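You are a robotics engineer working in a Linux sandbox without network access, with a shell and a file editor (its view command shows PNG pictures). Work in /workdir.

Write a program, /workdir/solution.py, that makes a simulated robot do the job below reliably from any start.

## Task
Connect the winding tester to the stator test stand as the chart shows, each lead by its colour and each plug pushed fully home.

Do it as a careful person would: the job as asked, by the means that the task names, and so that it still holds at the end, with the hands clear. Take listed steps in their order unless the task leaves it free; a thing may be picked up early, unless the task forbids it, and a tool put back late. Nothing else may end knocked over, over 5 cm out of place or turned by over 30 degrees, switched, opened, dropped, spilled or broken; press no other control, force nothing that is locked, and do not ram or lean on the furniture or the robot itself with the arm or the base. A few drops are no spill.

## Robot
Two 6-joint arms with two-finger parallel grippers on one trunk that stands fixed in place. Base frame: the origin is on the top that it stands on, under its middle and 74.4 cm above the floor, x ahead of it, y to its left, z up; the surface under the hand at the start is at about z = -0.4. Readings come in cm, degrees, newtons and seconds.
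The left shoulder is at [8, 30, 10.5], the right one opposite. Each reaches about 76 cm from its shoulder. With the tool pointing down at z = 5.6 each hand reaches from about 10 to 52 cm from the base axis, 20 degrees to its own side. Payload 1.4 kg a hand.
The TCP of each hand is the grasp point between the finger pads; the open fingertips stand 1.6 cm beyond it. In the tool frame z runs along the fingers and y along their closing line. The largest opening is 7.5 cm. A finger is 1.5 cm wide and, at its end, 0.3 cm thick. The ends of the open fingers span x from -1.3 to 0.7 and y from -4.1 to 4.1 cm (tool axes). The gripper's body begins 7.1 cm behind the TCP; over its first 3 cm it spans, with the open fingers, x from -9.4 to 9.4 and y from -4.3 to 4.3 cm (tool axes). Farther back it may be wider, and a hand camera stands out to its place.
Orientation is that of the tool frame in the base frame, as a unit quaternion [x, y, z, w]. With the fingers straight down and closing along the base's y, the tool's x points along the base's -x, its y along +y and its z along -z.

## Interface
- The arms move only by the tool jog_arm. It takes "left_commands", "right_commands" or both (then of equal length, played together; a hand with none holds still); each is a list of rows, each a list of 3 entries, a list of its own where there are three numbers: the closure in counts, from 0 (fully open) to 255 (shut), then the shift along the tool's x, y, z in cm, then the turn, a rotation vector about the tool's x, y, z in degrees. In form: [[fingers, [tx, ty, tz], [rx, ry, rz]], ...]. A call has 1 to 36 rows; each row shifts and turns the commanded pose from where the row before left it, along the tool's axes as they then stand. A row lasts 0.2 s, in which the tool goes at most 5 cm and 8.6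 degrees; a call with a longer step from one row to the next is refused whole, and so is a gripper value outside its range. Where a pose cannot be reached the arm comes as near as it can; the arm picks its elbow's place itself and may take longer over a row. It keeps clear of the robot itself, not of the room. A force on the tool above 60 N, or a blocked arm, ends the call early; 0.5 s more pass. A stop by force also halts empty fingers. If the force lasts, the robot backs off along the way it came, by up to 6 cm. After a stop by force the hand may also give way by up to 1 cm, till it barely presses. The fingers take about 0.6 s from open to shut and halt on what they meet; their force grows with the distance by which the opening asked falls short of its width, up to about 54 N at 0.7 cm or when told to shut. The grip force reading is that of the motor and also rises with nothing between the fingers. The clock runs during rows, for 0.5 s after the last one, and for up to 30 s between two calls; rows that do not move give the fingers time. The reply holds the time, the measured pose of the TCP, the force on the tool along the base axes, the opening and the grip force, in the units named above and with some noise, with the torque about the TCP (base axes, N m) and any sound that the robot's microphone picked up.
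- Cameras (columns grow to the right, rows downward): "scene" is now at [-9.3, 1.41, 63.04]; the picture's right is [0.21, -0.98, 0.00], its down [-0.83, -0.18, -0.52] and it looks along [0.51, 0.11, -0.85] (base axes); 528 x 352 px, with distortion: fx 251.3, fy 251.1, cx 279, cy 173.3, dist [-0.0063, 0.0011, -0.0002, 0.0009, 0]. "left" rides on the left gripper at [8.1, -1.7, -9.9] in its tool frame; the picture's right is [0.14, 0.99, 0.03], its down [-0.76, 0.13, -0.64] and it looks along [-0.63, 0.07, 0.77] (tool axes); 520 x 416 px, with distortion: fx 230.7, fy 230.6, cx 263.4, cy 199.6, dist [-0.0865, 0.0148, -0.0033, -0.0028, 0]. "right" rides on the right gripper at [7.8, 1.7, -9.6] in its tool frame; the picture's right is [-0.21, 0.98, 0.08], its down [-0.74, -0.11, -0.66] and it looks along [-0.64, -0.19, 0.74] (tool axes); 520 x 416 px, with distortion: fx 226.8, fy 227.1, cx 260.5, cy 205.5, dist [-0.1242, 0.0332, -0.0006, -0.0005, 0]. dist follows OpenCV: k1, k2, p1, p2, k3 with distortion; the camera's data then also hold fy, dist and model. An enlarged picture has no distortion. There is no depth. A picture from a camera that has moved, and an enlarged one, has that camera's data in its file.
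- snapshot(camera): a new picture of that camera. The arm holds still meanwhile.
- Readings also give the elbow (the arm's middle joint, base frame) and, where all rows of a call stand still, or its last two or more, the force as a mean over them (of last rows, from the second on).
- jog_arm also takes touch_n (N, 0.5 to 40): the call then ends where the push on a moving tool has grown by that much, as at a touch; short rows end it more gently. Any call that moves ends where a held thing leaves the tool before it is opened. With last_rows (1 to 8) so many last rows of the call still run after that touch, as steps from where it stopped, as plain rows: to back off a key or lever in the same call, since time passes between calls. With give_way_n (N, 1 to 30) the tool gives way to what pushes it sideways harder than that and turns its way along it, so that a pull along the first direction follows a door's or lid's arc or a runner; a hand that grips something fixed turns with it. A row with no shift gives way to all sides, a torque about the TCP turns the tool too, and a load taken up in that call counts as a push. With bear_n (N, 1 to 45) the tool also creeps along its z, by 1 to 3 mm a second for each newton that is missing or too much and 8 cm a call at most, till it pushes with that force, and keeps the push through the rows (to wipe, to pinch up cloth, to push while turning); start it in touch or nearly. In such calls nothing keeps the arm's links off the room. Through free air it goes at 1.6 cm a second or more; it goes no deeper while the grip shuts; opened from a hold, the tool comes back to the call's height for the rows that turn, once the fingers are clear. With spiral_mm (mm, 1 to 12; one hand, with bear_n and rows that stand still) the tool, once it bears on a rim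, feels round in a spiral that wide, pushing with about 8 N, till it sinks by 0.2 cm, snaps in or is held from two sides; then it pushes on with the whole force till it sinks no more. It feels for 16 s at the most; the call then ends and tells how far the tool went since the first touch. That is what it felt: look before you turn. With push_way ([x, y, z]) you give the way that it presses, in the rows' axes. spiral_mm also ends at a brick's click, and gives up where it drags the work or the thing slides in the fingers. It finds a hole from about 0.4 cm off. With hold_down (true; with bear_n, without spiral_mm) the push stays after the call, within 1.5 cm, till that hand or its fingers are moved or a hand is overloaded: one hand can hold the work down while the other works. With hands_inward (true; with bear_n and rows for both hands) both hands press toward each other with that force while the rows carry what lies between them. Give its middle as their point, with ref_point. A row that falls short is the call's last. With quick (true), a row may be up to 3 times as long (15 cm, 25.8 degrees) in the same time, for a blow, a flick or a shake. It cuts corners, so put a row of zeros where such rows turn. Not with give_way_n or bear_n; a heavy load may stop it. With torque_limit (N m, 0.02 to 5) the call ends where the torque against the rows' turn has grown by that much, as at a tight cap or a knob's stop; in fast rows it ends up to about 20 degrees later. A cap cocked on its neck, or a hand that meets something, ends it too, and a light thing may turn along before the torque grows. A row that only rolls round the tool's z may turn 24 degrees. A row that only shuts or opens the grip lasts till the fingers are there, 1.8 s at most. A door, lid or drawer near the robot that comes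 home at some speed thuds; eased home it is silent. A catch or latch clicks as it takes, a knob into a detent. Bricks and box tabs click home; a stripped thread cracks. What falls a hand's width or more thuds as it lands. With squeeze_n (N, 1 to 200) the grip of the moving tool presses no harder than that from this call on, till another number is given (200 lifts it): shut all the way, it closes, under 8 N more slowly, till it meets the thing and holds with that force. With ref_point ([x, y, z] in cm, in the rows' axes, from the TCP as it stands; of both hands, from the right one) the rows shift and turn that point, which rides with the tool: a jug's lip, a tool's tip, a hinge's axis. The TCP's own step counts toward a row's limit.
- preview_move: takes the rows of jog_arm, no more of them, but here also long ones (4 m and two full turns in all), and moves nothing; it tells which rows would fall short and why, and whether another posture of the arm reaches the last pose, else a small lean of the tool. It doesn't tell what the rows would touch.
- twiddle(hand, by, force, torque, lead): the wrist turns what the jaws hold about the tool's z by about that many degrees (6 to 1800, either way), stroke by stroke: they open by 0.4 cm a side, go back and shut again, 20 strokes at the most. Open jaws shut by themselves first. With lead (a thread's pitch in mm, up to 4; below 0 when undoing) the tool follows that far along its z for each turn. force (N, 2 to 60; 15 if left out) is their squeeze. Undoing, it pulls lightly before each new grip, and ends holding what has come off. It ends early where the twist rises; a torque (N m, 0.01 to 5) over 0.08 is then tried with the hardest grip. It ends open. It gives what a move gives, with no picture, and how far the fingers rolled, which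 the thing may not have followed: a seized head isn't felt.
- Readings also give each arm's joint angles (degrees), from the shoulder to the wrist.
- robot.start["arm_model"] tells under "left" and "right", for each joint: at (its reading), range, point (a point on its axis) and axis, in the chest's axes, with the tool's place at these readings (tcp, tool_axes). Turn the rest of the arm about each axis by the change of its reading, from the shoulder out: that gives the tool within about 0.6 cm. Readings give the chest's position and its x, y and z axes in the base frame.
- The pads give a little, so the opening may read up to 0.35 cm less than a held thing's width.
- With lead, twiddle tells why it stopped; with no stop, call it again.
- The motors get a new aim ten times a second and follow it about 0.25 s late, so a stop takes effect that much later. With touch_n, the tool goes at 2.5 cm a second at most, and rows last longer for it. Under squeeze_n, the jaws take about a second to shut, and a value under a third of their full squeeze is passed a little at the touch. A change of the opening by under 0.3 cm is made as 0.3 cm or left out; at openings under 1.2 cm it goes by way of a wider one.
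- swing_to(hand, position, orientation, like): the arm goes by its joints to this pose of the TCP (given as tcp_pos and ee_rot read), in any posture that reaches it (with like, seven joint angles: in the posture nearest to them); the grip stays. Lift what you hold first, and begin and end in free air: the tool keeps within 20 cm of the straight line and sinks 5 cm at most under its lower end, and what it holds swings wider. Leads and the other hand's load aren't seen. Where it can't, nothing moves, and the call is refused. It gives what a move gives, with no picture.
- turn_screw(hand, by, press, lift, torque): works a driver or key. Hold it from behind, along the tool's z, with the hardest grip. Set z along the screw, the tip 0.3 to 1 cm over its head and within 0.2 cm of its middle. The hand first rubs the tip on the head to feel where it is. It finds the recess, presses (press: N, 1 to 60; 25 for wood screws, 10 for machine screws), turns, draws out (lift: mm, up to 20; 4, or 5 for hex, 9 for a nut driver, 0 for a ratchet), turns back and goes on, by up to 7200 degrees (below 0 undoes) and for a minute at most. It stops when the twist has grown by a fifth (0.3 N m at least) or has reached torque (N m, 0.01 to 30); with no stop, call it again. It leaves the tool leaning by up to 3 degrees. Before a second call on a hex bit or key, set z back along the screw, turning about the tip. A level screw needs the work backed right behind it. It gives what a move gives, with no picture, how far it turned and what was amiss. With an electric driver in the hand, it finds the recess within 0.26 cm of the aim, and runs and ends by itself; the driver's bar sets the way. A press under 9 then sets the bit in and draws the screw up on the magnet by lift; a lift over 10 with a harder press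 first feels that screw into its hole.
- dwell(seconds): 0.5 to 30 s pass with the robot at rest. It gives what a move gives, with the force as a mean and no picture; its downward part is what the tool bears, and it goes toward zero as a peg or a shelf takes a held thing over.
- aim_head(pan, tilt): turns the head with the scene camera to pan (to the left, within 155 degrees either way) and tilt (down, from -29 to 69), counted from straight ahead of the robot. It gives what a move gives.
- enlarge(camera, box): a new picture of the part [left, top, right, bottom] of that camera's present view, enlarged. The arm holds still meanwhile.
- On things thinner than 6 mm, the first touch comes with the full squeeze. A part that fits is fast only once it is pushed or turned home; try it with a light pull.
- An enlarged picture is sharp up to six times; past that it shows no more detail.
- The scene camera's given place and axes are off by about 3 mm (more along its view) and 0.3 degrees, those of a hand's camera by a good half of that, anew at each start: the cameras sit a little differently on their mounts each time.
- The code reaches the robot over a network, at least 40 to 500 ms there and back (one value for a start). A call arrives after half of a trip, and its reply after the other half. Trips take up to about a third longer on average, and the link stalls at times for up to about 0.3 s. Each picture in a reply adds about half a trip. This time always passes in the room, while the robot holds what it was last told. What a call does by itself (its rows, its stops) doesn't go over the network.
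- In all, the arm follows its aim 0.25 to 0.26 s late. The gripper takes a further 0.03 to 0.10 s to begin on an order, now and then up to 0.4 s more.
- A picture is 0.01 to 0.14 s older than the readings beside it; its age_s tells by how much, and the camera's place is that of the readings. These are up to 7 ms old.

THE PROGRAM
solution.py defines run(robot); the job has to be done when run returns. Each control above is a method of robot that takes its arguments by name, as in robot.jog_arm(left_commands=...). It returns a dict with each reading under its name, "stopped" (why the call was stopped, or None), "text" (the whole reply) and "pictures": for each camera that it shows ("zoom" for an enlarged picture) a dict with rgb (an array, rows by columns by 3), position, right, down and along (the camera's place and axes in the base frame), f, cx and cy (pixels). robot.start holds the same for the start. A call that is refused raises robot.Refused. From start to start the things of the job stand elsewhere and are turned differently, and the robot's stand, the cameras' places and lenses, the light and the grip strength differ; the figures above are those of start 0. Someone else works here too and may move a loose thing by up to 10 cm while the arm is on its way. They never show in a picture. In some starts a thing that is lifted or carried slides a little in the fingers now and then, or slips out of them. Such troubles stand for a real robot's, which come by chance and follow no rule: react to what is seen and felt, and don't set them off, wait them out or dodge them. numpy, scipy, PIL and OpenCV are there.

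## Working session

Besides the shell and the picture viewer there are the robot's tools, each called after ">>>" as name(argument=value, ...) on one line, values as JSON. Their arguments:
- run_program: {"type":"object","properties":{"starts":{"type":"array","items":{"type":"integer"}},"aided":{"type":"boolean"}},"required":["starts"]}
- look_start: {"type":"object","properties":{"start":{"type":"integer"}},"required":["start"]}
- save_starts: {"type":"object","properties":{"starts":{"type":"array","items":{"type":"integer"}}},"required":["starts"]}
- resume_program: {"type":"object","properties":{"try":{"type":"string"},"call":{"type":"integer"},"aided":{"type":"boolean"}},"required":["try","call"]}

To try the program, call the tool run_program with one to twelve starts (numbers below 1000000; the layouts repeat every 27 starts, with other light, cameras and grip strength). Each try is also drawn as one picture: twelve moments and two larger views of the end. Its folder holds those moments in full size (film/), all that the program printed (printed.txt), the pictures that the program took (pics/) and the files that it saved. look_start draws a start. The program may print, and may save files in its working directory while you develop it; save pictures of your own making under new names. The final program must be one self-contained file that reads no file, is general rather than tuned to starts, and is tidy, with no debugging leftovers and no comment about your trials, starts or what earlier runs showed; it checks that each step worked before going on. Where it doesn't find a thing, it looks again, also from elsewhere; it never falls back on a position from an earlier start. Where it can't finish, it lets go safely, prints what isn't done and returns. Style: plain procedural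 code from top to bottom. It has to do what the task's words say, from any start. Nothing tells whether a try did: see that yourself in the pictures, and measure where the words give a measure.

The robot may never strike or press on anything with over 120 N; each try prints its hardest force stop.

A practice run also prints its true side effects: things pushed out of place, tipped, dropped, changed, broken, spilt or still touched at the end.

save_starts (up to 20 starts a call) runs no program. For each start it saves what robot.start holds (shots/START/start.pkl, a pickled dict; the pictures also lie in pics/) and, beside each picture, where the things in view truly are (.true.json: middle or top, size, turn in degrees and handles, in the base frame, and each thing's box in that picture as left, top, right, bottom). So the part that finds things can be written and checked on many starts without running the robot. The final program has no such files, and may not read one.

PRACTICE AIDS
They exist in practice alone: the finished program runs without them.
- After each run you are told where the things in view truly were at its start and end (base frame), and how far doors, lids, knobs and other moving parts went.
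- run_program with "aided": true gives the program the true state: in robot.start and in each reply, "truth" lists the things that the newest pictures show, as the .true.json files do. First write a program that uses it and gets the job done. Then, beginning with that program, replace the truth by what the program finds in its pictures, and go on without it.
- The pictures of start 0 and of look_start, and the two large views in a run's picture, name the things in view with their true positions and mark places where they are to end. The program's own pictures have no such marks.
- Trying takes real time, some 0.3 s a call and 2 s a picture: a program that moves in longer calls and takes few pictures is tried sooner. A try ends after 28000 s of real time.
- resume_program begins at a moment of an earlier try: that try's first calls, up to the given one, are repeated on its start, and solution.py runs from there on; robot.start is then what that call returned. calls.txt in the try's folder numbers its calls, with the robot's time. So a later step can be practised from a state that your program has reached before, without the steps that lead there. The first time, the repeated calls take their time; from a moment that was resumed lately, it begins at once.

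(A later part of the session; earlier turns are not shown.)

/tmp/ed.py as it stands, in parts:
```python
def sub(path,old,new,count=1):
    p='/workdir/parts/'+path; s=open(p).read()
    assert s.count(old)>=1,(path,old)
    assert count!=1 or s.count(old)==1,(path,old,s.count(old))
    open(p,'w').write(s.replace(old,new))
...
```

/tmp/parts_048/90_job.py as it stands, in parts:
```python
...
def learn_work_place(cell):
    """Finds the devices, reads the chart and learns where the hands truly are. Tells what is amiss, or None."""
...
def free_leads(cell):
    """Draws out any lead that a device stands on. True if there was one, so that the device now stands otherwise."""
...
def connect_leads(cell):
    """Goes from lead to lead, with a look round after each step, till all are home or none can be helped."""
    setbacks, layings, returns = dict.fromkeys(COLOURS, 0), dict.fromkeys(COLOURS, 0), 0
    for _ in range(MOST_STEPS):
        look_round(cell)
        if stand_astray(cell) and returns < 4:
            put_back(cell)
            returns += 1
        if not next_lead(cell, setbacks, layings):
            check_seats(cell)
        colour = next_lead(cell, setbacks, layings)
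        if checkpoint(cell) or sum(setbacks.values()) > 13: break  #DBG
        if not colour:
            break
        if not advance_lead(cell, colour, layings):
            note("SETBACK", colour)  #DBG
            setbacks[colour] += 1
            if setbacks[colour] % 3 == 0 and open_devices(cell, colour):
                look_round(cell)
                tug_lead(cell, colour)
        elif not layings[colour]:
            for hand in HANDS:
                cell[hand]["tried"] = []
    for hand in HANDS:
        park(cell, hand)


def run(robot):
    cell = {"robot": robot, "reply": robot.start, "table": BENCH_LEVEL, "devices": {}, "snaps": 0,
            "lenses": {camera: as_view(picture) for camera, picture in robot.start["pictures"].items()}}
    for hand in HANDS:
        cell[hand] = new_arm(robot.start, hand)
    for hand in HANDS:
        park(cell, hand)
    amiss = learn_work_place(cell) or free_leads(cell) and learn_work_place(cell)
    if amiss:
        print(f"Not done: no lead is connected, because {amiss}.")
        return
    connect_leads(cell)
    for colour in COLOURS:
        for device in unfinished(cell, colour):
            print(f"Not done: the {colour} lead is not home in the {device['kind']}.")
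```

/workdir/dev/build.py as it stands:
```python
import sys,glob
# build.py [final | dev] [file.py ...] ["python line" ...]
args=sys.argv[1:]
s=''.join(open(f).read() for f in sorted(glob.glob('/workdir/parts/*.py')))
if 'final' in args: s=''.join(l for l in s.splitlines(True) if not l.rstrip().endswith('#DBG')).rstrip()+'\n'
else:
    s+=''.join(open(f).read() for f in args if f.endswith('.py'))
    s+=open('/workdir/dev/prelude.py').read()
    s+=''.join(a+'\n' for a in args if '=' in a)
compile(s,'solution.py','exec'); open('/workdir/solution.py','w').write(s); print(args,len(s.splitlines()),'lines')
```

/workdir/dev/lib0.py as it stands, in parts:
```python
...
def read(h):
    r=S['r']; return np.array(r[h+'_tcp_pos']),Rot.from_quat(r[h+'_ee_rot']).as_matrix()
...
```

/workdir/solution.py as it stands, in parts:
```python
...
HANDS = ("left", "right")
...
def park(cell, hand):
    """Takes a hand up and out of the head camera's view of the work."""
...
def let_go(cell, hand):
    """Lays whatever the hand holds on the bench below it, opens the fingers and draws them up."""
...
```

```bash
cd /workdir && cat parts/80_freeing.py; python3 dev/sum.py 048 82 | sed -E 's/<([0-9]+):laid>/L/g; s/<[0-9]+:rolled[^>]*>/R/g' | cut -c880-2500; python3 dev/maps.py 3 0.5 048_start82:54,103,150,200,436,1900
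```

```text
# ---------------------------------------------------------------- leads that are caught

def silhouette(cell, device):
    """The part of the map that a device covers, as the head camera sees it."""
    eye = cell["lenses"]["scene"]["pose"][0]
    covered = np.zeros(cell["maps"]["black"].shape, np.uint8)
    for pose, low, high in device_boxes(device):
        rays = place(pose, list(itertools.product(*zip(low, high)))) - eye
        corners = map_pixels(eye + rays * (lying_height(cell) - eye[2]) / rays[:, 2:])
        cv2.fillConvexPoly(covered, cv2.convexHull(corners.round().astype(np.int32)), 1)
    return covered > 0


def pinned_lead(cell):
    """The colour of a lead that runs in under a device and comes out elsewhere, and that device; or None."""
    devices = list(cell["devices"].values())
    distances = [distance_to(silhouette(cell, device)) for device in devices]
    for colour, (device, away) in itertools.product(sorted(COLOURS, key="black".__eq__), zip(devices, distances)):
        depth = place(invert(device["pose"]), map_points(0))[..., 0]
        on_bench = (np.min(distances, axis=0) > 0.3) | (depth < 0.2)
        shown = lead_patches(cell, colour) & (depth < 0.9 * DEVICE_DEPTH) & on_bench
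        pieces, _ = ndimage.label(ndimage.binary_dilation(shown, iterations=6))
        holding = {pieces[tuple(map_pixels(pose[0])[::-1].astype(int))]: score
                   for score, pose in likely_plugs(cell, colour)[:2]}
        ends = [piece for piece in np.unique(pieces[shown & (away < 2.0)])
                if away[pieces == piece].max() > 3.5 or holding.get(piece, 0) > 1.0]
        if len(ends) > 1 and len(holding) > 1:
            return colour, device
    return None


def brace(cell, hand, device):
    """Leans shut fingers lightly on the top of a device's panel. False if the hand doesn't get there."""
    arm, ahead = cell[hand], device["pose"][1][:, 0]
    nose = FINGER_CORNER - [FINGER_SLOPE[1][0], 0, 0]
    spots = [(0, SIDE[hand] * aside, PANEL_HEIGHT[device["kind"]] - 1.3) for aside in (0, 2.2, 6.6)]
    tools = [(point - axes @ nose, axes) for point in on_device(device, spots)
             for axes in (hand_axes(heading(ahead) - SIDE[hand] * 20, tilt) for tilt in (52, 64))]
    joints, room = solve(arm["fitted"], tools)
    tool, joints = tools[np.argmax(room > 6)], joints[np.argmax(room > 6)]
    aim = strained(arm, joints, nose, BRACING * ahead, np.sign(inward_rates(arm, joints, device["pose"])))
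    arm["opening"] = 0.0
    note("brace", room)  #DBG
    return (room.max() > 6 and travel(cell, hand, shifted(tool, 1.5 * UP - 3 * ahead))
            and glide(cell, hand, shifted(tool, -ahead), 1.0, within=0.15) and drive(cell, hand, [aim], 0.4))


def heave(cell, hand):
    """Pulls up on the gripped stator till the stand rises a little, or as hard as the hand may."""
    arm, tool = cell[hand], tool_pose(cell, hand)
    joints = solve(arm["fitted"], [shifted(tool, 0.8 * UP)])[0][0]
    for force in np.arange(4, HEAVING + 1):
        lifting = drive(cell, hand, [strained(arm, joints, PAD, force * UP)], 0.6, rest=2)
        note("heave", force, gap(tool, tool_pose(cell, hand)))  #DBG
        if not lifting or tool_pose(cell, hand)[0][2] > tool[0][2] + 0.9:
            break


def draw_out(cell, hand, device, spot):
    """Pulls the gripped plug away from the device and lays it on the spot."""
    tool = tool_pose(cell, hand)
    ahead, aside, _ = place(invert(device["pose"]), tool[0])
    cell[hand]["most_lag"] = PULLING_LAG
    set_fingers(cell, hand, 0.0)
    if glide(cell, hand, shifted(tool, device["pose"][1] @ [min(-5 - ahead, 0), np.sign(aside), 1.5])):
        set_down(cell, hand, spot)
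    cell[hand]["most_lag"] = SNAG_LAG
    relax(cell, hand)
    snapshot(cell, "scene")  #DBG


def pull_free(cell, colour, device):
    """Draws a lead out from under the front of a device. The other hand lifts the device or holds it back."""
    plugs = sorted(loose_plugs(cell, colour, 2), key=lambda plug: -place(invert(device["pose"]), plug[0])[0])
    for plug, far_plug in zip(plugs, plugs[::-1]):
        hand = HANDS[int(place(invert(device["pose"]), plug[0])[1] < 0)]
        option = choose_grip(cell, [hand], colour, plug)
        if option:
            break
    else:
        return
    grip, other, spot = option[2], OTHER[hand], None
    note("== FREE", colour, hand)  #DBG
    if take(cell, hand, colour, plug, grip):
        positions, axes, cost = free_spots(cell, colour, plug)
        short = np.linalg.norm(plug[0] - far_plug[0]) + 3 - np.linalg.norm(positions - far_plug[0], axis=1)
        behind = place(invert(device["pose"]), positions)[:, 0] + 13
        spots = positions, axes, cost + 0.5 * np.maximum(short, 0) + np.maximum(behind, 0)
        spot = choose_spot(cell, hand, spots, hand, [grip], 0)
    if not spot:
        let_go(cell, hand)
        return
    hold = device["kind"] == "stand" and stator_hold(cell, other, (-10, 0, 10))[1]
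    if hold:
        if take_hold(cell, other, hold):
            resting = read_joints(cell, other)
            heave(cell, other)
            draw_out(cell, hand, device, spot)
            drive(cell, other, [resting], 0.3, rest=2)
        let_go(cell, hand)
        leave_hold(cell, other, hold)
    else:
        braced = brace(cell, other, device)
        note("!! braced", braced)  #DBG
        draw_out(cell, hand, device, spot)
        let_go(cell, hand)
        if braced:
            relax(cell, other, pace=0.4)
            glide(cell, other, shifted(tool_pose(cell, other), -5 * device["pose"][1][:, 0]))


def along_cable(points, start):
    """How far each point of a cable is from a start, going by the cable rather than across its bends."""
    steps = cdist(*2 * [np.r_[[start], points]])
    return shortest_path(np.maximum(steps, 2 * steps - 2.5) + 1e-3, indices=0)[1:]


def cable_grips(cell, colour, anchor):
    """A lead's loose end, poses of the tool round its bare cable, and how far along the cable each is from that end.

    If no plug shows, the end is what lies farthest from the anchor."""
    shown = lead_patches(cell, colour)
    hidden = np.any([silhouette(cell, device) for device in cell["devices"].values()], axis=0)
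    thick = distance_to(hidden | ndimage.binary_opening(shown, np.ones((9, 9))))
    points, bare = (values[shown & (thick > 0)][::8] for values in (map_points(lying_height(cell)), thick > 3.0))
    if not bare.any():
        return None, [], []
    plugs = loose_plugs(cell, colour, 1)
    end = plugs[0][0] if plugs else points[bare][cdist(points[bare], [anchor]).argmax()]
    grip = shifted(grip_pose(cell, hand_axes(0, 0)), -0.75 * UP)
    tools = [chain((point, turn([0, 0, heading(np.linalg.svd(points[apart < 1.5] - point)[2][0]) + flip])), grip)
             for point, apart in zip(points[bare][::3], cdist(points[bare][::3], points)) for flip in (0, 180)]
    return end, tools, along_cable(points, end)[bare][::3].repeat(2)


def tug_lead(cell, colour):
    """Takes a lead by its cable, near a loose end, and draws that end toward the middle of the bench.

    If the other end is plugged in, the hand goes no farther from its socket than the cable allows."""
    middle = np.array([*BENCH_MIDDLE, lying_height(cell)])
    sockets = [socket_pose(device, colour, device["pose"])[0]
               for device in cell["devices"].values() if colour in device["plugged"]]
    end, tools, along = cable_grips(cell, colour, [*sockets, middle][0])
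    if not tools:
        return
    room = sample(room_on_bench(cell, colour), map_pixels([place(tool, PAD) for tool in tools]))
    merits = [2 * np.minimum(room, 1.5) - 0.3 * along - 3 * times_tried(cell, hand, tools)
              + 20 * (ease(cell, hand, tools) > 0.4) for hand in HANDS]
    side, best = np.unravel_index(np.argmax(merits), np.shape(merits))
    hand, tool = HANDS[side], tools[best]
    goals = [shifted(tool, 3 * UP + step * unit(middle - end)) for step in (0, 3, 6, 9)]
    for socket in sockets:
        reach = max(0.85 * CABLE_LENGTH - along[best], np.linalg.norm(tool[0] - socket))
        goals = [goal for goal in goals if np.linalg.norm(goal[0] - socket) < reach + 1]
    note("== TUG", colour, hand, tool[0].round(), round(along[best]), len(goals))  #DBG
    cell[hand]["tried"].append(tool)
    cell[hand]["opening"] = PICK_OPENING + 0.6
    if travel(cell, hand, raised(tool, HOVER)) and glide(cell, hand, tool, 0.7, within=0.2):
        if 0.1 < set_fingers(cell, hand, 0.0, GENTLE_SQUEEZE) < 0.7 and glide(cell, hand, raised(tool, 3.0)):
            path, room = solve(cell[hand]["fitted"], goals)
            carry(cell, hand, path[room > 0], 1.5)
            glide(cell, hand, shifted(tool_pose(cell, hand), -2 * UP))
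        note("!! tugged", cell["reply"][hand + "_width"])  #DBG
    let_go(cell, hand)


11:slip -3.70> <1052:p-0> s5x2 | 1092 yel>s rrfw s5x2 | 1162 yel>t llfw <1208:p-15> L SETB(l1f1) | 1252 yel>t lldi <1281:p-0> s5x2 | 1317 bla>t llfw <1364:p-0> s5x2 | 1396 bla>s rrfw <1406:slip 2.60> s5x2 | 1466 gre>s llfw R R s7x5 END 1549 2677s
```

View /workdir/view/m3.png

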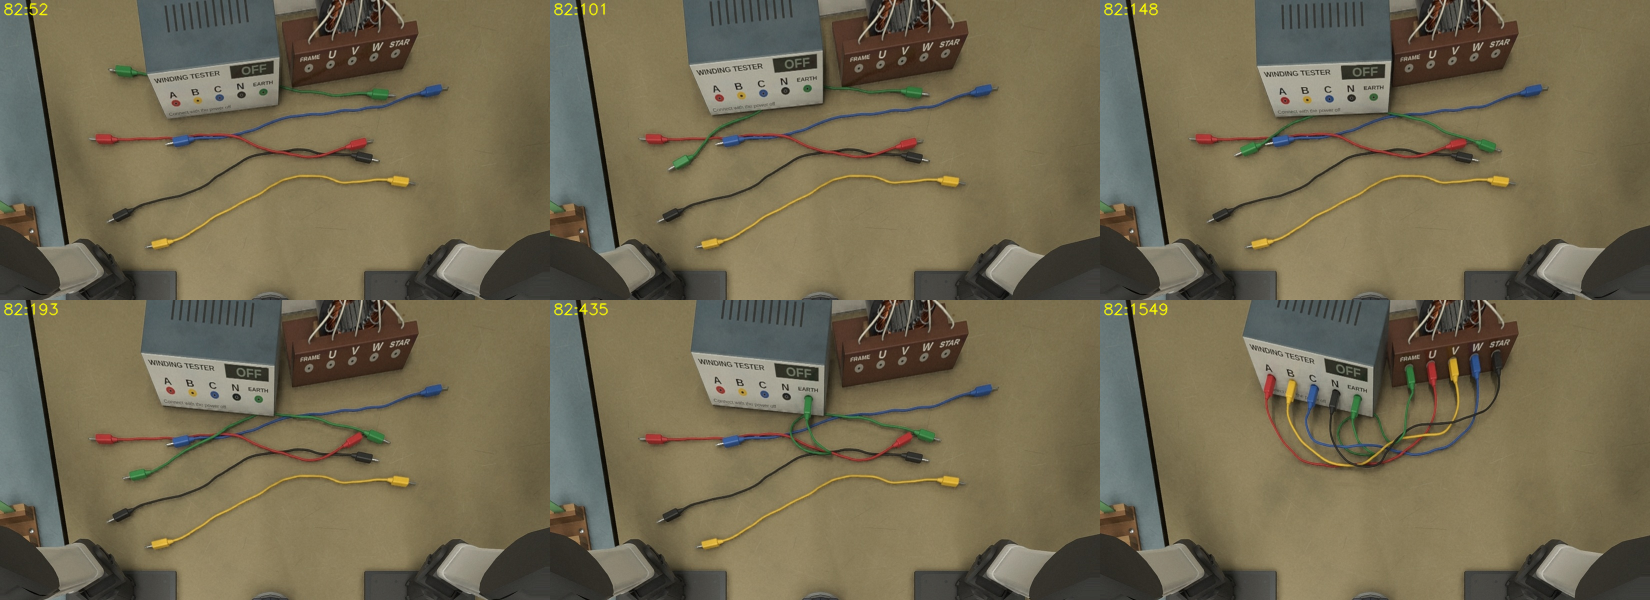

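```bash
cd /workdir && python3 dev/lint.py; python3 dev/build.py final; wc solution.py; grep -nE "DBG|note\(|keep\(|keep_map|amend|checkpoint|open\(|pickle|print" solution.py; awk '/-- the panels|-- panels/,0' solution.py | head -0; grep -n "^# ----" solution.py
```

```text
unused ['run'] dups []
long []
['final'] 2241 lines
  2241  13780 110150 solution.py
300:    """Refines a device's pose in a close picture and keeps its print. False if it doesn't fit."""
327:    device.update(print=image, marks=marks)
332:    """Correlation of one patch of the print with a picture of the panel that has a margin of reach."""
334:    rows, columns = device["print"].shape[:2]
338:                             blur(device["print"], 1.0)[top:bottom, left:right], cv2.TM_CCOEFF_NORMED)
342:    """For each mark of the print: its place on the panel and its correlation round where it should show."""
367:    """Pose of a hand's camera in the panel's frame, found from the print, or None.
1173:    grey = device["print"].mean(-1)
2236:        print(f"Not done: no lead is connected, because {amiss}.")
2241:            print(f"Not done: the {colour} lead is not home in the {device['kind']}.")
100:# ---------------------------------------------------------------- geometry
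144:# ---------------------------------------------------------------- pictures
226:# ---------------------------------------------------------------- the two panels
402:# ---------------------------------------------------------------- the plugs
605:# ---------------------------------------------------------------- the arms
844:# ---------------------------------------------------------------- keeping clear
977:# ---------------------------------------------------------------- looking
1136:# ---------------------------------------------------------------- the chart
1219:# ---------------------------------------------------------------- picking up and laying down
1504:# ---------------------------------------------------------------- plugging in
1873:# ---------------------------------------------------------------- leads that are caught
2032:# ---------------------------------------------------------------- the job
```

```bash
cd /workdir && cat parts/20_panels.py parts/50_looking.py parts/55_chart.py | grep -v "#DBG"
```

```text
# ---------------------------------------------------------------- the two panels
# A panel's frame lies at its middle socket: x into the device, y to the left, z up.

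def socket_places(device):
    return np.outer(np.arange(2, -3, -1) * SOCKET_PITCH * device["scale"], [0, 1, 0])


def panel_pose(cell, x, y, yaw, scale):
    return np.array([x, y, cell["table"] + SOCKET_HEIGHT * scale]), turn([0, 0, yaw])


def rim_step(image, way):
    """For each pixel of a map, how the colour changes in this direction across the rim of a socket's disc round it."""
    inner, outer = (np.roll(image, np.round(radius * MAP_RES * way).astype(int), (0, 1)) for radius in (0.5, 1.1))
    return inner - outer


def find_socket_rows(cell, views):
    """Rough poses of the devices, from rows of five evenly spaced discs."""
    height = cell["table"] + SOCKET_HEIGHT
    image, seen = table_map(views, height)
    image = np.log(blur(image, 0.8) + 12)
    mean = sum(rim_step(image, way) for way in circle(12)) / 12
    contrast = np.linalg.norm(mean, axis=-1)
    spread = np.sort([np.linalg.norm(rim_step(image, way) - mean, axis=-1) for way in circle(12)], axis=0)[:10].mean(0)
    score = contrast / (contrast + 3 * spread + 0.15) * seen
    peaks = (score == ndimage.maximum_filter(score, 15)) & (score > 0.42)
    spots = map_points(height)[peaks]
    near = ndimage.maximum_filter(score, 3)
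    found = {}
    for first, last in itertools.permutations(spots, 2):
        across = first - last
        scale = np.linalg.norm(across) / (4 * SOCKET_PITCH)
        if not 0.85 < scale < 1.1 or abs(across[0]) > 1.2 * across[1]:
            continue
        pixels = map_pixels(np.linspace(first, last, 5))
        scores = np.sort(sample(near, pixels))
        kind = "stand" if sample(mean, pixels).mean() > 0 else "tester"
        if scores[1] > 0.42 and scores.mean() > found.get(kind, {"score": 0})["score"]:
            middle = (first + last) / 2
            found[kind] = {"kind": kind, "score": scores.mean(), "scale": scale, "plugged": {}, "misses": [],
                           "slides": False, "pose": panel_pose(cell, middle[0], middle[1], heading(across) - 90, scale)}
    return found


def panel_grid(device, margin=0.0):
    """Points of the panel's face in its own frame, as the rows and columns of a picture."""
    half = round(DEVICE_WIDTH / 2 * device["scale"] * PRINT_RES)
    top = round((PANEL_HEIGHT[device["kind"]] - SOCKET_HEIGHT) * device["scale"] * PRINT_RES)
    bottom = round(SOCKET_HEIGHT * device["scale"] * PRINT_RES)
    extra = round(margin * PRINT_RES)
    z, y = np.mgrid[top + extra:-bottom - extra - 1:-1, half + extra:-half - extra - 1:-1] / PRINT_RES
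    return np.stack([np.zeros_like(y), y, z], -1)


def panel_pixels(grid, points):
    return (grid[0, 0, 1:] - np.asarray(points)[..., 1:]) * PRINT_RES


def disc_centre(image, guess, radius):
    """Centre of the disc whose rim lies about that far from the guess, and how unround it is."""
    ways = circle(48)
    radii = np.arange(0.62 * radius, 1.38 * radius, 0.5)
    profile = sample(image, guess + ways[:, None] * radii[:, None])
    slope = np.linalg.norm(np.gradient(profile, axis=1), axis=-1)
    best = slope[:, 1:-1].argmax(1) + 1
    each = np.arange(len(ways))
    rim = ways * (radii[best] + 0.5 * peak_offset(*(slope[each, best + k] for k in (-1, 0, 1))))[:, None]
    fit = least_squares(lambda c: np.linalg.norm(rim - c[:2], axis=1) - c[2], [0, 0, radius],
                        loss="cauchy", f_scale=0.7)
    return guess + fit.x[:2], np.median(np.abs(fit.fun))


def measure_panel(cell, device, view):
    """Refines a device's pose in a close picture and keeps its print. False if it doesn't fit."""
    for _ in range(3):
        grid = panel_grid(device)
        image = blur(resample(view, place(device["pose"], grid))[0], 1.0)
        discs = [disc_centre(image, guess, DISC_RADIUS * device["scale"] * PRINT_RES)
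                 for guess in panel_pixels(grid, socket_places(device))]
        centres = np.array([np.r_[0, grid[0, 0, 1:] - centre / PRINT_RES] for centre, _ in discs])
        seen = project(view, place(device["pose"], centres))

        def misfit(guess):
            sockets = place(panel_pose(cell, *guess), socket_places({"scale": guess[3]}))
            return (project(view, sockets) - seen).ravel()

        fit = least_squares(misfit, [*device["pose"][0][:2], heading(device["pose"][1][:, 0]), device["scale"]])
        device.update(pose=panel_pose(cell, *fit.x), scale=fit.x[3])
    grid = panel_grid(device)
    image, inside = resample(view, place(device["pose"], grid))
    if np.abs(fit.fun).max() > 1.0 or max(unround for _, unround in discs) > 0.8:
        return False
    sockets = panel_pixels(grid, socket_places(device)).round().astype(int)
    allowed = np.zeros(image.shape[:2], np.uint8)
    allowed[17:-22, 22:-22] = inside[17:-22, 22:-22] > 16
    for socket in sockets:
        cv2.circle(allowed, socket.tolist(), 24, 0, -1)
    apart = MARK_SPACING[device["kind"]]
    corners = cv2.goodFeaturesToTrack(blur(image.mean(-1), 1.5), 70, 0.02, apart, mask=allowed, blockSize=apart + 2)
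    marks = [(*socket, 22) for socket in sockets] + [(*corner, 14) for corner in corners[:, 0].astype(int)]
    device.update(print=image, marks=marks)
    return True


def match_scores(image, device, mark, reach):
    """Correlation of one patch of the print with a picture of the panel that has a margin of reach."""
    column, row, half = mark
    rows, columns = device["print"].shape[:2]
    top, bottom = max(row - half, 0), min(row + half + 1, rows)
    left, right = max(column - half, 0), min(column + half + 1, columns)
    return cv2.matchTemplate(image[top:bottom + 2 * reach, left:right + 2 * reach],
                             blur(device["print"], 1.0)[top:bottom, left:right], cv2.TM_CCOEFF_NORMED)


def match_marks(device, view, camera, reach):
    """For each mark of the print: its place on the panel and its correlation round where it should show."""
    image, inside = resample({**view, "pose": camera}, panel_grid(device, reach / PRINT_RES))
    image[inside < 0] = image.mean((0, 1))
    image = blur(image, 1.0) + np.indices(image.shape).sum(0).astype(np.float32) % 2
    grid = panel_grid(device)
    return (np.array([grid[row, column] for column, row, _ in device["marks"]]),
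            np.array([match_scores(image, device, mark, reach) for mark in device["marks"]]))


def fit_camera(view, camera, expected, points, shifts, noise):
    """The camera pose that explains marks seen shifted on the panel, held loosely to the expected one."""
    seen = project({**view, "pose": camera}, points - np.c_[np.zeros(len(shifts)), shifts] / PRINT_RES)
    per_cm = view["f"][0] / np.linalg.norm(points - camera[0], axis=1, keepdims=True)

    def misfit(change):
        pose = nudge(camera, change)
        error = (project({**view, "pose": pose}, points) - seen) / per_cm / noise
        return np.r_[error.ravel(), gap(expected[0], pose) / expected[1]]

    fit = least_squares(misfit, np.zeros(6), loss="soft_l1")
    fit = least_squares(misfit, fit.x, loss="cauchy", f_scale=1.5)
    return nudge(camera, fit.x), np.linalg.norm(fit.fun[:-6].reshape(-1, 2), axis=1) * noise


def locate_camera(device, view, doubt):
    """Pose of a hand's camera in the panel's frame, found from the print, or None.

    doubt is how many degrees the view's own pose may be off."""
    camera = chain(invert(device["pose"]), view["pose"])
    expected = camera, np.r_[[5.0] * 3, [doubt] * 3]
    reach = 90
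    points, scores = match_marks(device, view, camera, reach)
    votes = ndimage.maximum_filter(np.clip(scores - 0.55, 0, 1) ** 2, (1, 7, 7))[:, ::2, ::2]
    spread = -(points - points.mean(0))[:, 1:] * PRINT_RES
    best = 0, None
    for slant, stretch in itertools.product(np.arange(-5, 6) * 0.025, np.arange(-3, 4) * 0.03):
        shifts = stretch * spread + slant * spread[:, ::-1] * [-1, 1]
        total = sum(np.roll(vote, -np.round(shift[::-1] / 2).astype(int), (0, 1))
                    for vote, shift in zip(votes, shifts))
        if total.max() > best[0]:
            best = total.max(), shifts + 2 * np.array(np.unravel_index(total.argmax(), total.shape))[::-1] - reach
    if best[1] is None:
        return None
    camera, _ = fit_camera(view, camera, expected, points, best[1], 0.5)
    for reach, noise in ((12, 0.08), (6, 0.03), (4, 0.02)):
        points, scores = match_marks(device, view, camera, reach)
        kept, shifts = [], []
        for point, score in zip(points, scores):
            row, column = np.unravel_index(score.argmax(), score.shape)
            if score.max() > 0.78 and 0 < row < 2 * reach and 0 < column < 2 * reach:
                kept.append(point)
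                shifts.append([column - reach + peak_offset(*score[row, column - 1:column + 2]),
                               row - reach + peak_offset(*score[row - 1:row + 2, column])])
        if len(kept) < LEAST_MARKS:
            return None
        camera, errors = fit_camera(view, camera, expected, np.array(kept), np.array(shifts), noise)
    good = np.array(kept)[errors < 0.09]
    return camera if len(good) >= max(LEAST_MARKS, 0.6 * len(kept)) and np.ptp(good[:, 1]) > 3.5 else None


# ---------------------------------------------------------------- looking

def snapshot(cell, camera):
    view = as_view(cell["robot"].snapshot(camera=camera)["pictures"][camera])
    if camera in HANDS:
        view["pose"] = chain(tool_pose(cell, camera), cell[camera]["mount"])
    cell["lenses"][camera] = view
    return view


def turn_head(cell, pan, tilt):
    cell["robot"].aim_head(pan=pan, tilt=tilt)
    snapshot(cell, "scene")


def close_up(cell, camera, point, span):
    """An enlarged picture that shows span cm from side to side round a point."""
    lens = cell["lenses"][camera]
    if camera in HANDS:
        lens = {**lens, "pose": chain(tool_pose(cell, camera), cell[camera]["mount"])}
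    size = np.array(lens["image"].shape[1::-1])
    depth = max((point - lens["pose"][0]) @ lens["pose"][1][:, 2], 1.0)
    box = np.ceil(size * np.clip(span * lens["f"][0] / depth / size[0], 1 / 6, 0.9))
    corner = np.clip(project(lens, point) - box / 2, 0, size - box).round()
    reply = cell["robot"].enlarge(camera=camera, box=np.r_[corner, corner + box].astype(int).tolist())
    view = as_view(reply["pictures"]["zoom"])
    return {**view, "pose": lens["pose"]}


def scan_bench(cell):
    """Enlarged pictures of the head camera that together show the whole work place."""
    return [close_up(cell, "scene", np.array([x, y, cell["table"]]), 52) for x in (43, 19) for y in (32, 0, -32)]


def survey_devices(cell):
    """Finds both devices in the head camera's pictures. False if one is missing."""
    found = {}
    for pose in 2 * HEAD_POSES:
        turn_head(cell, *pose)
        for kind, device in find_socket_rows(cell, scan_bench(cell)).items():
            if measure_panel(cell, device, close_up(cell, "scene", device["pose"][0] + UP, 31)):
                found[kind] = device
        if len(found) == len(PANEL_HEIGHT):
            cell.update(devices=found, scale=np.mean([device["scale"] for device in found.values()]))
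            cell.setdefault("stand_place", found["stand"]["pose"])
            return True
    return False


def follow_device(cell, device):
    """Finds a device again, also if it has been moved. Gives a close view in its panel's frame, or None."""
    for shift in sorted(itertools.product((0, -5, 5, -10, 10), repeat=2), key=np.linalg.norm):
        guess = shifted(device["pose"], [*shift, 0])
        view = close_up(cell, "scene", guess[0] + UP, 31)
        cameras = (locate_camera({**device, "pose": nudge(guess, [0, 0, 0, 0, 0, yaw])}, view, 2.0)
                   for yaw in (0, -12, 12, -24, 24))
        camera = next(filter(None, cameras), None)
        if camera:
            sockets = socket_places(device)
            seen = project({**view, "pose": camera}, sockets)

            def misfit(spot):
                return (project(view, place(panel_pose(cell, *spot, device["scale"]), sockets)) - seen).ravel()

            spot = least_squares(misfit, [*guess[0][:2], heading(guess[1][:, 0])]).x
            device["pose"] = panel_pose(cell, *spot, device["scale"])
            return {**view, "pose": chain(invert(device["pose"]), view["pose"])}
    return None


def behind_something(cell, point):
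    """Whether the head camera sees a device or the robot on its way to this point."""
    eye = cell["lenses"]["scene"]["pose"][0]
    return room_at(cell, point + np.outer(np.linspace(0, 0.25, 30), eye - point)).min() < -0.2


def map_leads(cell):
    """Maps where each colour shows on the bench, up to a lead's length to either side of the devices."""
    image, seen = table_map(scan_bench(cell), lying_height(cell))
    middle = np.mean([device["pose"][0] for device in cell["devices"].values()], axis=0)
    seen &= np.abs(map_points(0) - middle)[..., 1] < CABLE_LENGTH
    bench, smooth = np.median(image[seen], axis=0) + 1, blur(image, 1.0)
    balanced = smooth * (bench.mean() / bench) ** 0.8
    cell["maps"] = {colour: np.maximum(likeness(smooth, colour), likeness(balanced, colour)) * seen
                    for colour in COLOURS}


def lead_patches(cell, colour):
    """Where a lead shows on the map. Small dark patches, and those that hug another lead, are shadows."""
    if colour != "black":
        return cell["maps"][colour] > 0.5
    beside = ndimage.binary_dilation(np.any([lead_patches(cell, name) for name in TINTS], axis=0), iterations=2)
    dark = cell["maps"]["black"] * ~beside
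    patches, _ = ndimage.label(ndimage.binary_opening(dark > 0.5, np.ones((2, 2))))
    return (patches > 0) & (np.bincount(patches.ravel(), (dark > 0.8).ravel())[patches] > 1.5 * MAP_RES ** 2)


def room_on_bench(cell, colour):
    """A map of how far it is to the nearest lead of another colour."""
    own = ndimage.binary_dilation(lead_patches(cell, colour), iterations=2)
    others = np.any([lead_patches(cell, name) for name in COLOURS if name != colour], axis=0)
    return distance_to(others & ~own)


def likely_plugs(cell, colour):
    return [(score, pose) for score, pose in plug_candidates(cell["maps"][colour], lying_height(cell))
            if not behind_something(cell, pose[0])]


def loose_plugs(cell, colour, count, least=1.3):
    """Poses of up to count plugs of a colour that lie on the bench and show with more than the least merit."""
    found = []
    for score, guess in likely_plugs(cell, colour)[:6]:
        if sum(merit > 1.7 for merit, _ in found) == count:
            break
        view = close_up(cell, "scene", guess[0], 20)
        pose, quality = fit_plug(cell, view, colour, guess, [0.5, 0.5, 0.02, 3, 3, 10], 0.6)
        found.append((score + quality, level(pose)))
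    return [pose for merit, pose in sorted(found, key=lambda each: -each[0])[:count] if merit > least]


def seek_plugs(cell, colour, count):
    """Like loose_plugs, but turns the head and looks again till a plug shows."""
    plugs = loose_plugs(cell, colour, count)
    if plugs:
        return plugs
    for pose in HEAD_POSES[::-1]:
        turn_head(cell, *pose)
        map_leads(cell)
        plugs = loose_plugs(cell, colour, count)
        if plugs:
            turn_head(cell, *HEAD_POSES[0])
            break
    return plugs


def sight_panel(cell, hand, device):
    """The panel's pose as this hand's camera sees it, or None."""
    view = snapshot(cell, hand)
    camera = locate_camera(device, view, 1.0)
    return camera and chain(view["pose"], invert(camera))


def calibrate(cell, hand):
    """Shows the panels to the hand's camera from several sides, to learn where the hand truly is."""
    arm = cell[hand]
    arm["opening"] = FULL_OPENING
    far, near = sorted(cell["devices"].values(), key=lambda device: SIDE[hand] * device["pose"][0][1])
    stations = ((near, 11, 0, 9, 0, 20), (near, 10, 6, 5, -25, 25), (near, 7, 0, 4, 0, 38),
                (near, 10, -6, 5, 25, 25), (far, 9, 5, 6, -25, 38))
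    for device, back, aside, up, yaw, tilt in stations:
        pose = np.array([-back, SIDE[hand] * aside, up]), hand_axes(SIDE[hand] * yaw, tilt)
        if travel(cell, hand, chain(device["pose"], pose)):
            camera = locate_camera(device, snapshot(cell, hand), 1.5 if arm["sightings"] else 5.0)
            if camera:
                add_sighting(cell, hand, chain(device["pose"], camera))
    return len(arm["sightings"]) > 1


# ---------------------------------------------------------------- the chart

def drawn_leads(view):
    """The five leads drawn on the chart, from the top down, as the middles of their halves and their tints; or None."""
    image = np.log(blur(view["image"], 0.6) + 8)
    ink = cv2.morphologyEx(image, cv2.MORPH_CLOSE, np.ones((25, 25))) - image
    patches, _ = ndimage.label(ink.max(-1) > 0.3, np.ones((3, 3)))
    bars = []
    for patch in np.nonzero(np.bincount(patches.ravel())[1:] > 150)[0] + 1:
        pixels = np.argwhere(patches == patch)[:, ::-1]
        spreads, ways = np.linalg.eigh(np.cov(pixels.T))
        along = (pixels - pixels.mean(0)) @ ways[:, 1] * np.sign(ways[0, 1])
        if 100 < spreads[1] / (spreads[0] + 0.1) < 900 and abs(ways[0, 1]) > 0.8 and along.std() > 0.31 * np.ptp(along):
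            red, green, blue = np.percentile(ink[patches == patch], 70, axis=0)
            bars.append(([pixels[along < 0].mean(0), pixels[along > 0].mean(0)], (green - red, green - blue)))
    for ends, _ in bars:
        reach = 0.7 * np.linalg.norm(ends[1] - ends[0])
        near = [bar for bar in bars if np.abs(np.subtract(bar[0], ends)).max() < reach]
        if len(near) == len(COLOURS):
            return [np.array(part) for part in zip(*sorted(near, key=lambda bar: bar[0][0][1]))]
    return None


def word_shape(ink):
    """The word that crosses the middle of a picture of ink, cut out and brought to a standard size."""
    ink = (ink - np.percentile(ink, 30)) / (np.percentile(ink, 99) - np.percentile(ink, 30) + 1e-6)
    patches, _ = ndimage.label(ink > 0.5, np.ones((3, 3)))
    middle = patches[len(ink) // 3:-len(ink) // 3]
    letters = np.setdiff1d(middle, np.r_[0, middle[:, 0], middle[:, -1]])
    left, top, wide, high = cv2.boundingRect(np.isin(patches, letters).astype(np.uint8))
    word = ink[top:top + max(high, 2), left:left + max(wide, 2)]
    shape = blur(cv2.resize(word, (64, 16), interpolation=cv2.INTER_AREA), 1.0).ravel()
    return (shape - shape.mean()) / (np.linalg.norm(shape - shape.mean()) + 1e-6)


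def socket_names(device):
    """The shapes of the words over a device's sockets."""
    grey = device["print"].mean(-1)
    ink = -grey if device["kind"] == "tester" else grey
    corners = socket_places(device)[:, None] + device["scale"] * np.array([[0, 2.35, 3.2], [0, -2.35, 1.05]])
    return np.array([word_shape(ink[top:bottom, left:right]) for (left, top), (right, bottom)
                     in panel_pixels(panel_grid(device), corners).round().astype(int)])


def chart_names(view, ends):
    """The shapes of the words to the left and to the right of the drawn leads."""
    flat = np.array([[[200 + 55 * side, 15 + 30 * row] for side in (-1, 1)] for row in range(len(ends))])
    warp = cv2.findHomography(ends.reshape(-1, 2), flat.reshape(-1, 2).astype(float))[0]
    rows = np.split(-cv2.warpPerspective(view["image"].mean(-1), warp, (400, 30 * len(ends)),
                                         borderMode=cv2.BORDER_REPLICATE), len(ends))
    return [np.array([word_shape(row[:, part]) for row in rows]) for part in (slice(0, 122), slice(278, 400))]


def match_names(cell, view, ends, shades):
    """Pairs the chart's rows with colours, and its words with those on the panels. False if they don't fit."""
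    colours = linear_sum_assignment(cdist(shades, [TINTS.get(colour, (0, 0)) for colour in COLOURS]))[1]
    columns = chart_names(view, ends)
    for device in cell["devices"].values():
        alike = max((column @ socket_names(device).T for column in columns), key=lambda each: each.max(1).sum())
        rows, sockets = linear_sum_assignment(alike, maximize=True)
        if alike[rows, sockets].min() < 0.6:
            return False
        device["sockets"] = {COLOURS[colour]: socket for colour, socket in zip(colours, sockets)}
    return True


def read_chart(cell):
    """Notes for both devices which socket the chart gives to each colour. False if it can't be read."""
    for (tilt, span), y in itertools.product(((44, 70), (52, 50), (34, 60)), (-5, 15, -25, 35, -45)):
        turn_head(cell, 0, tilt)
        view = close_up(cell, "scene", np.array([68.0, y, 15.0]), span)
        drawn = drawn_leads(view)
        if drawn:
            ends = (drawn[0] - view["centre"]) / view["f"]
            middle = place(view["pose"], 100 * np.r_[ends.mean((0, 1)), 1])
            view = close_up(cell, "scene", middle, 470 * np.linalg.norm(ends[0, 1] - ends[0, 0]))
            drawn = drawn_leads(view)
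        if drawn and match_names(cell, view, *drawn):
            turn_head(cell, *HEAD_POSES[0])
            return True
    return False
```

```bash
cd /workdir && cat > /tmp/e.py <<'E'
exec(open('/workdir/dev/ed.py').read())
sub('90_job.py','''                cell[hand]["tried"] = []
    for hand in HANDS:
        park(cell, hand)
''','''                cell[hand]["tried"] = []
''')
sub('90_job.py','''    amiss = learn_work_place(cell) or free_leads(cell) and learn_work_place(cell)
    if amiss:
        print(f"Not done: no lead is connected, because {amiss}.")
        return
    connect_leads(cell)
''','''    try:
        amiss = learn_work_place(cell) or free_leads(cell) and learn_work_place(cell)
        if not amiss:
            connect_leads(cell)
    except robot.Refused as refusal:
        amiss = f"the robot refused a call ({refusal})"
    for hand in HANDS:
        let_go(cell, hand)
        park(cell, hand)
    if amiss:
        print(f"Not done: the tester is not connected to the stand, because {amiss}.")
''')
E
python3 /tmp/e.py; python3 dev/lint.py; python3 dev/build.py; tail -32 parts/90_job.py; grep -n "def checkpoint" -A14 solution.py; free -m; df -h /workdir | tail -1
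```

```text
unused ['run'] dups []
run UNDEFINED {'refusal'}
long []
DEV run UNDEFINED {'refusal'}
[] 2366 lines
        if not advance_lead(cell, colour, layings):
            note("SETBACK", colour)  #DBG
            setbacks[colour] += 1
            if setbacks[colour] % 3 == 0 and open_devices(cell, colour):
                look_round(cell)
                tug_lead(cell, colour)
        elif not layings[colour]:
            for hand in HANDS:
                cell[hand]["tried"] = []


def run(robot):
    cell = {"robot": robot, "reply": robot.start, "table": BENCH_LEVEL, "devices": {}, "snaps": 0,
            "lenses": {camera: as_view(picture) for camera, picture in robot.start["pictures"].items()}}
    for hand in HANDS:
        cell[hand] = new_arm(robot.start, hand)
    for hand in HANDS:
        park(cell, hand)
    try:
        amiss = learn_work_place(cell) or free_leads(cell) and learn_work_place(cell)
        if not amiss:
            connect_leads(cell)
    except robot.Refused as refusal:
        amiss = f"the robot refused a call ({refusal})"
    for hand in HANDS:
        let_go(cell, hand)
        park(cell, hand)
    if amiss:
        print(f"Not done: the tester is not connected to the stand, because {amiss}.")
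    for colour in COLOURS:
        for device in unfinished(cell, colour):
            print(f"Not done: the {colour} lead is not home in the {device['kind']}.")
2359:def checkpoint(cell):
2360-    STAT['round']=STAT.get('round',0)+1
2361-    note('#### ROUND',STAT['round'],{k:d['plugged'] for k,d in cell['devices'].items()})
2362-    _pk.dump({k:v for k,v in cell.items() if k not in('robot','maps')},open(f"cell_{STAT['calls']}.pkl",'wb'))
2363-    return STAT['round']>MAXR[0]
2364-def keep_map(image): cv2.imwrite(f"map_{STAT['calls']:04d}.jpg",image[...,::-1].astype(np.uint8))
2365-def amend(**k): _KEPT[-1].update(k)
2366-ONLY=[]; FIRST=[]
               total        used        free      shared  buff/cache   available
Mem:            3984         396        3204          13         647        3588
Swap:              0           0           0
/dev/vda        252G   25G   57G  31% /
```

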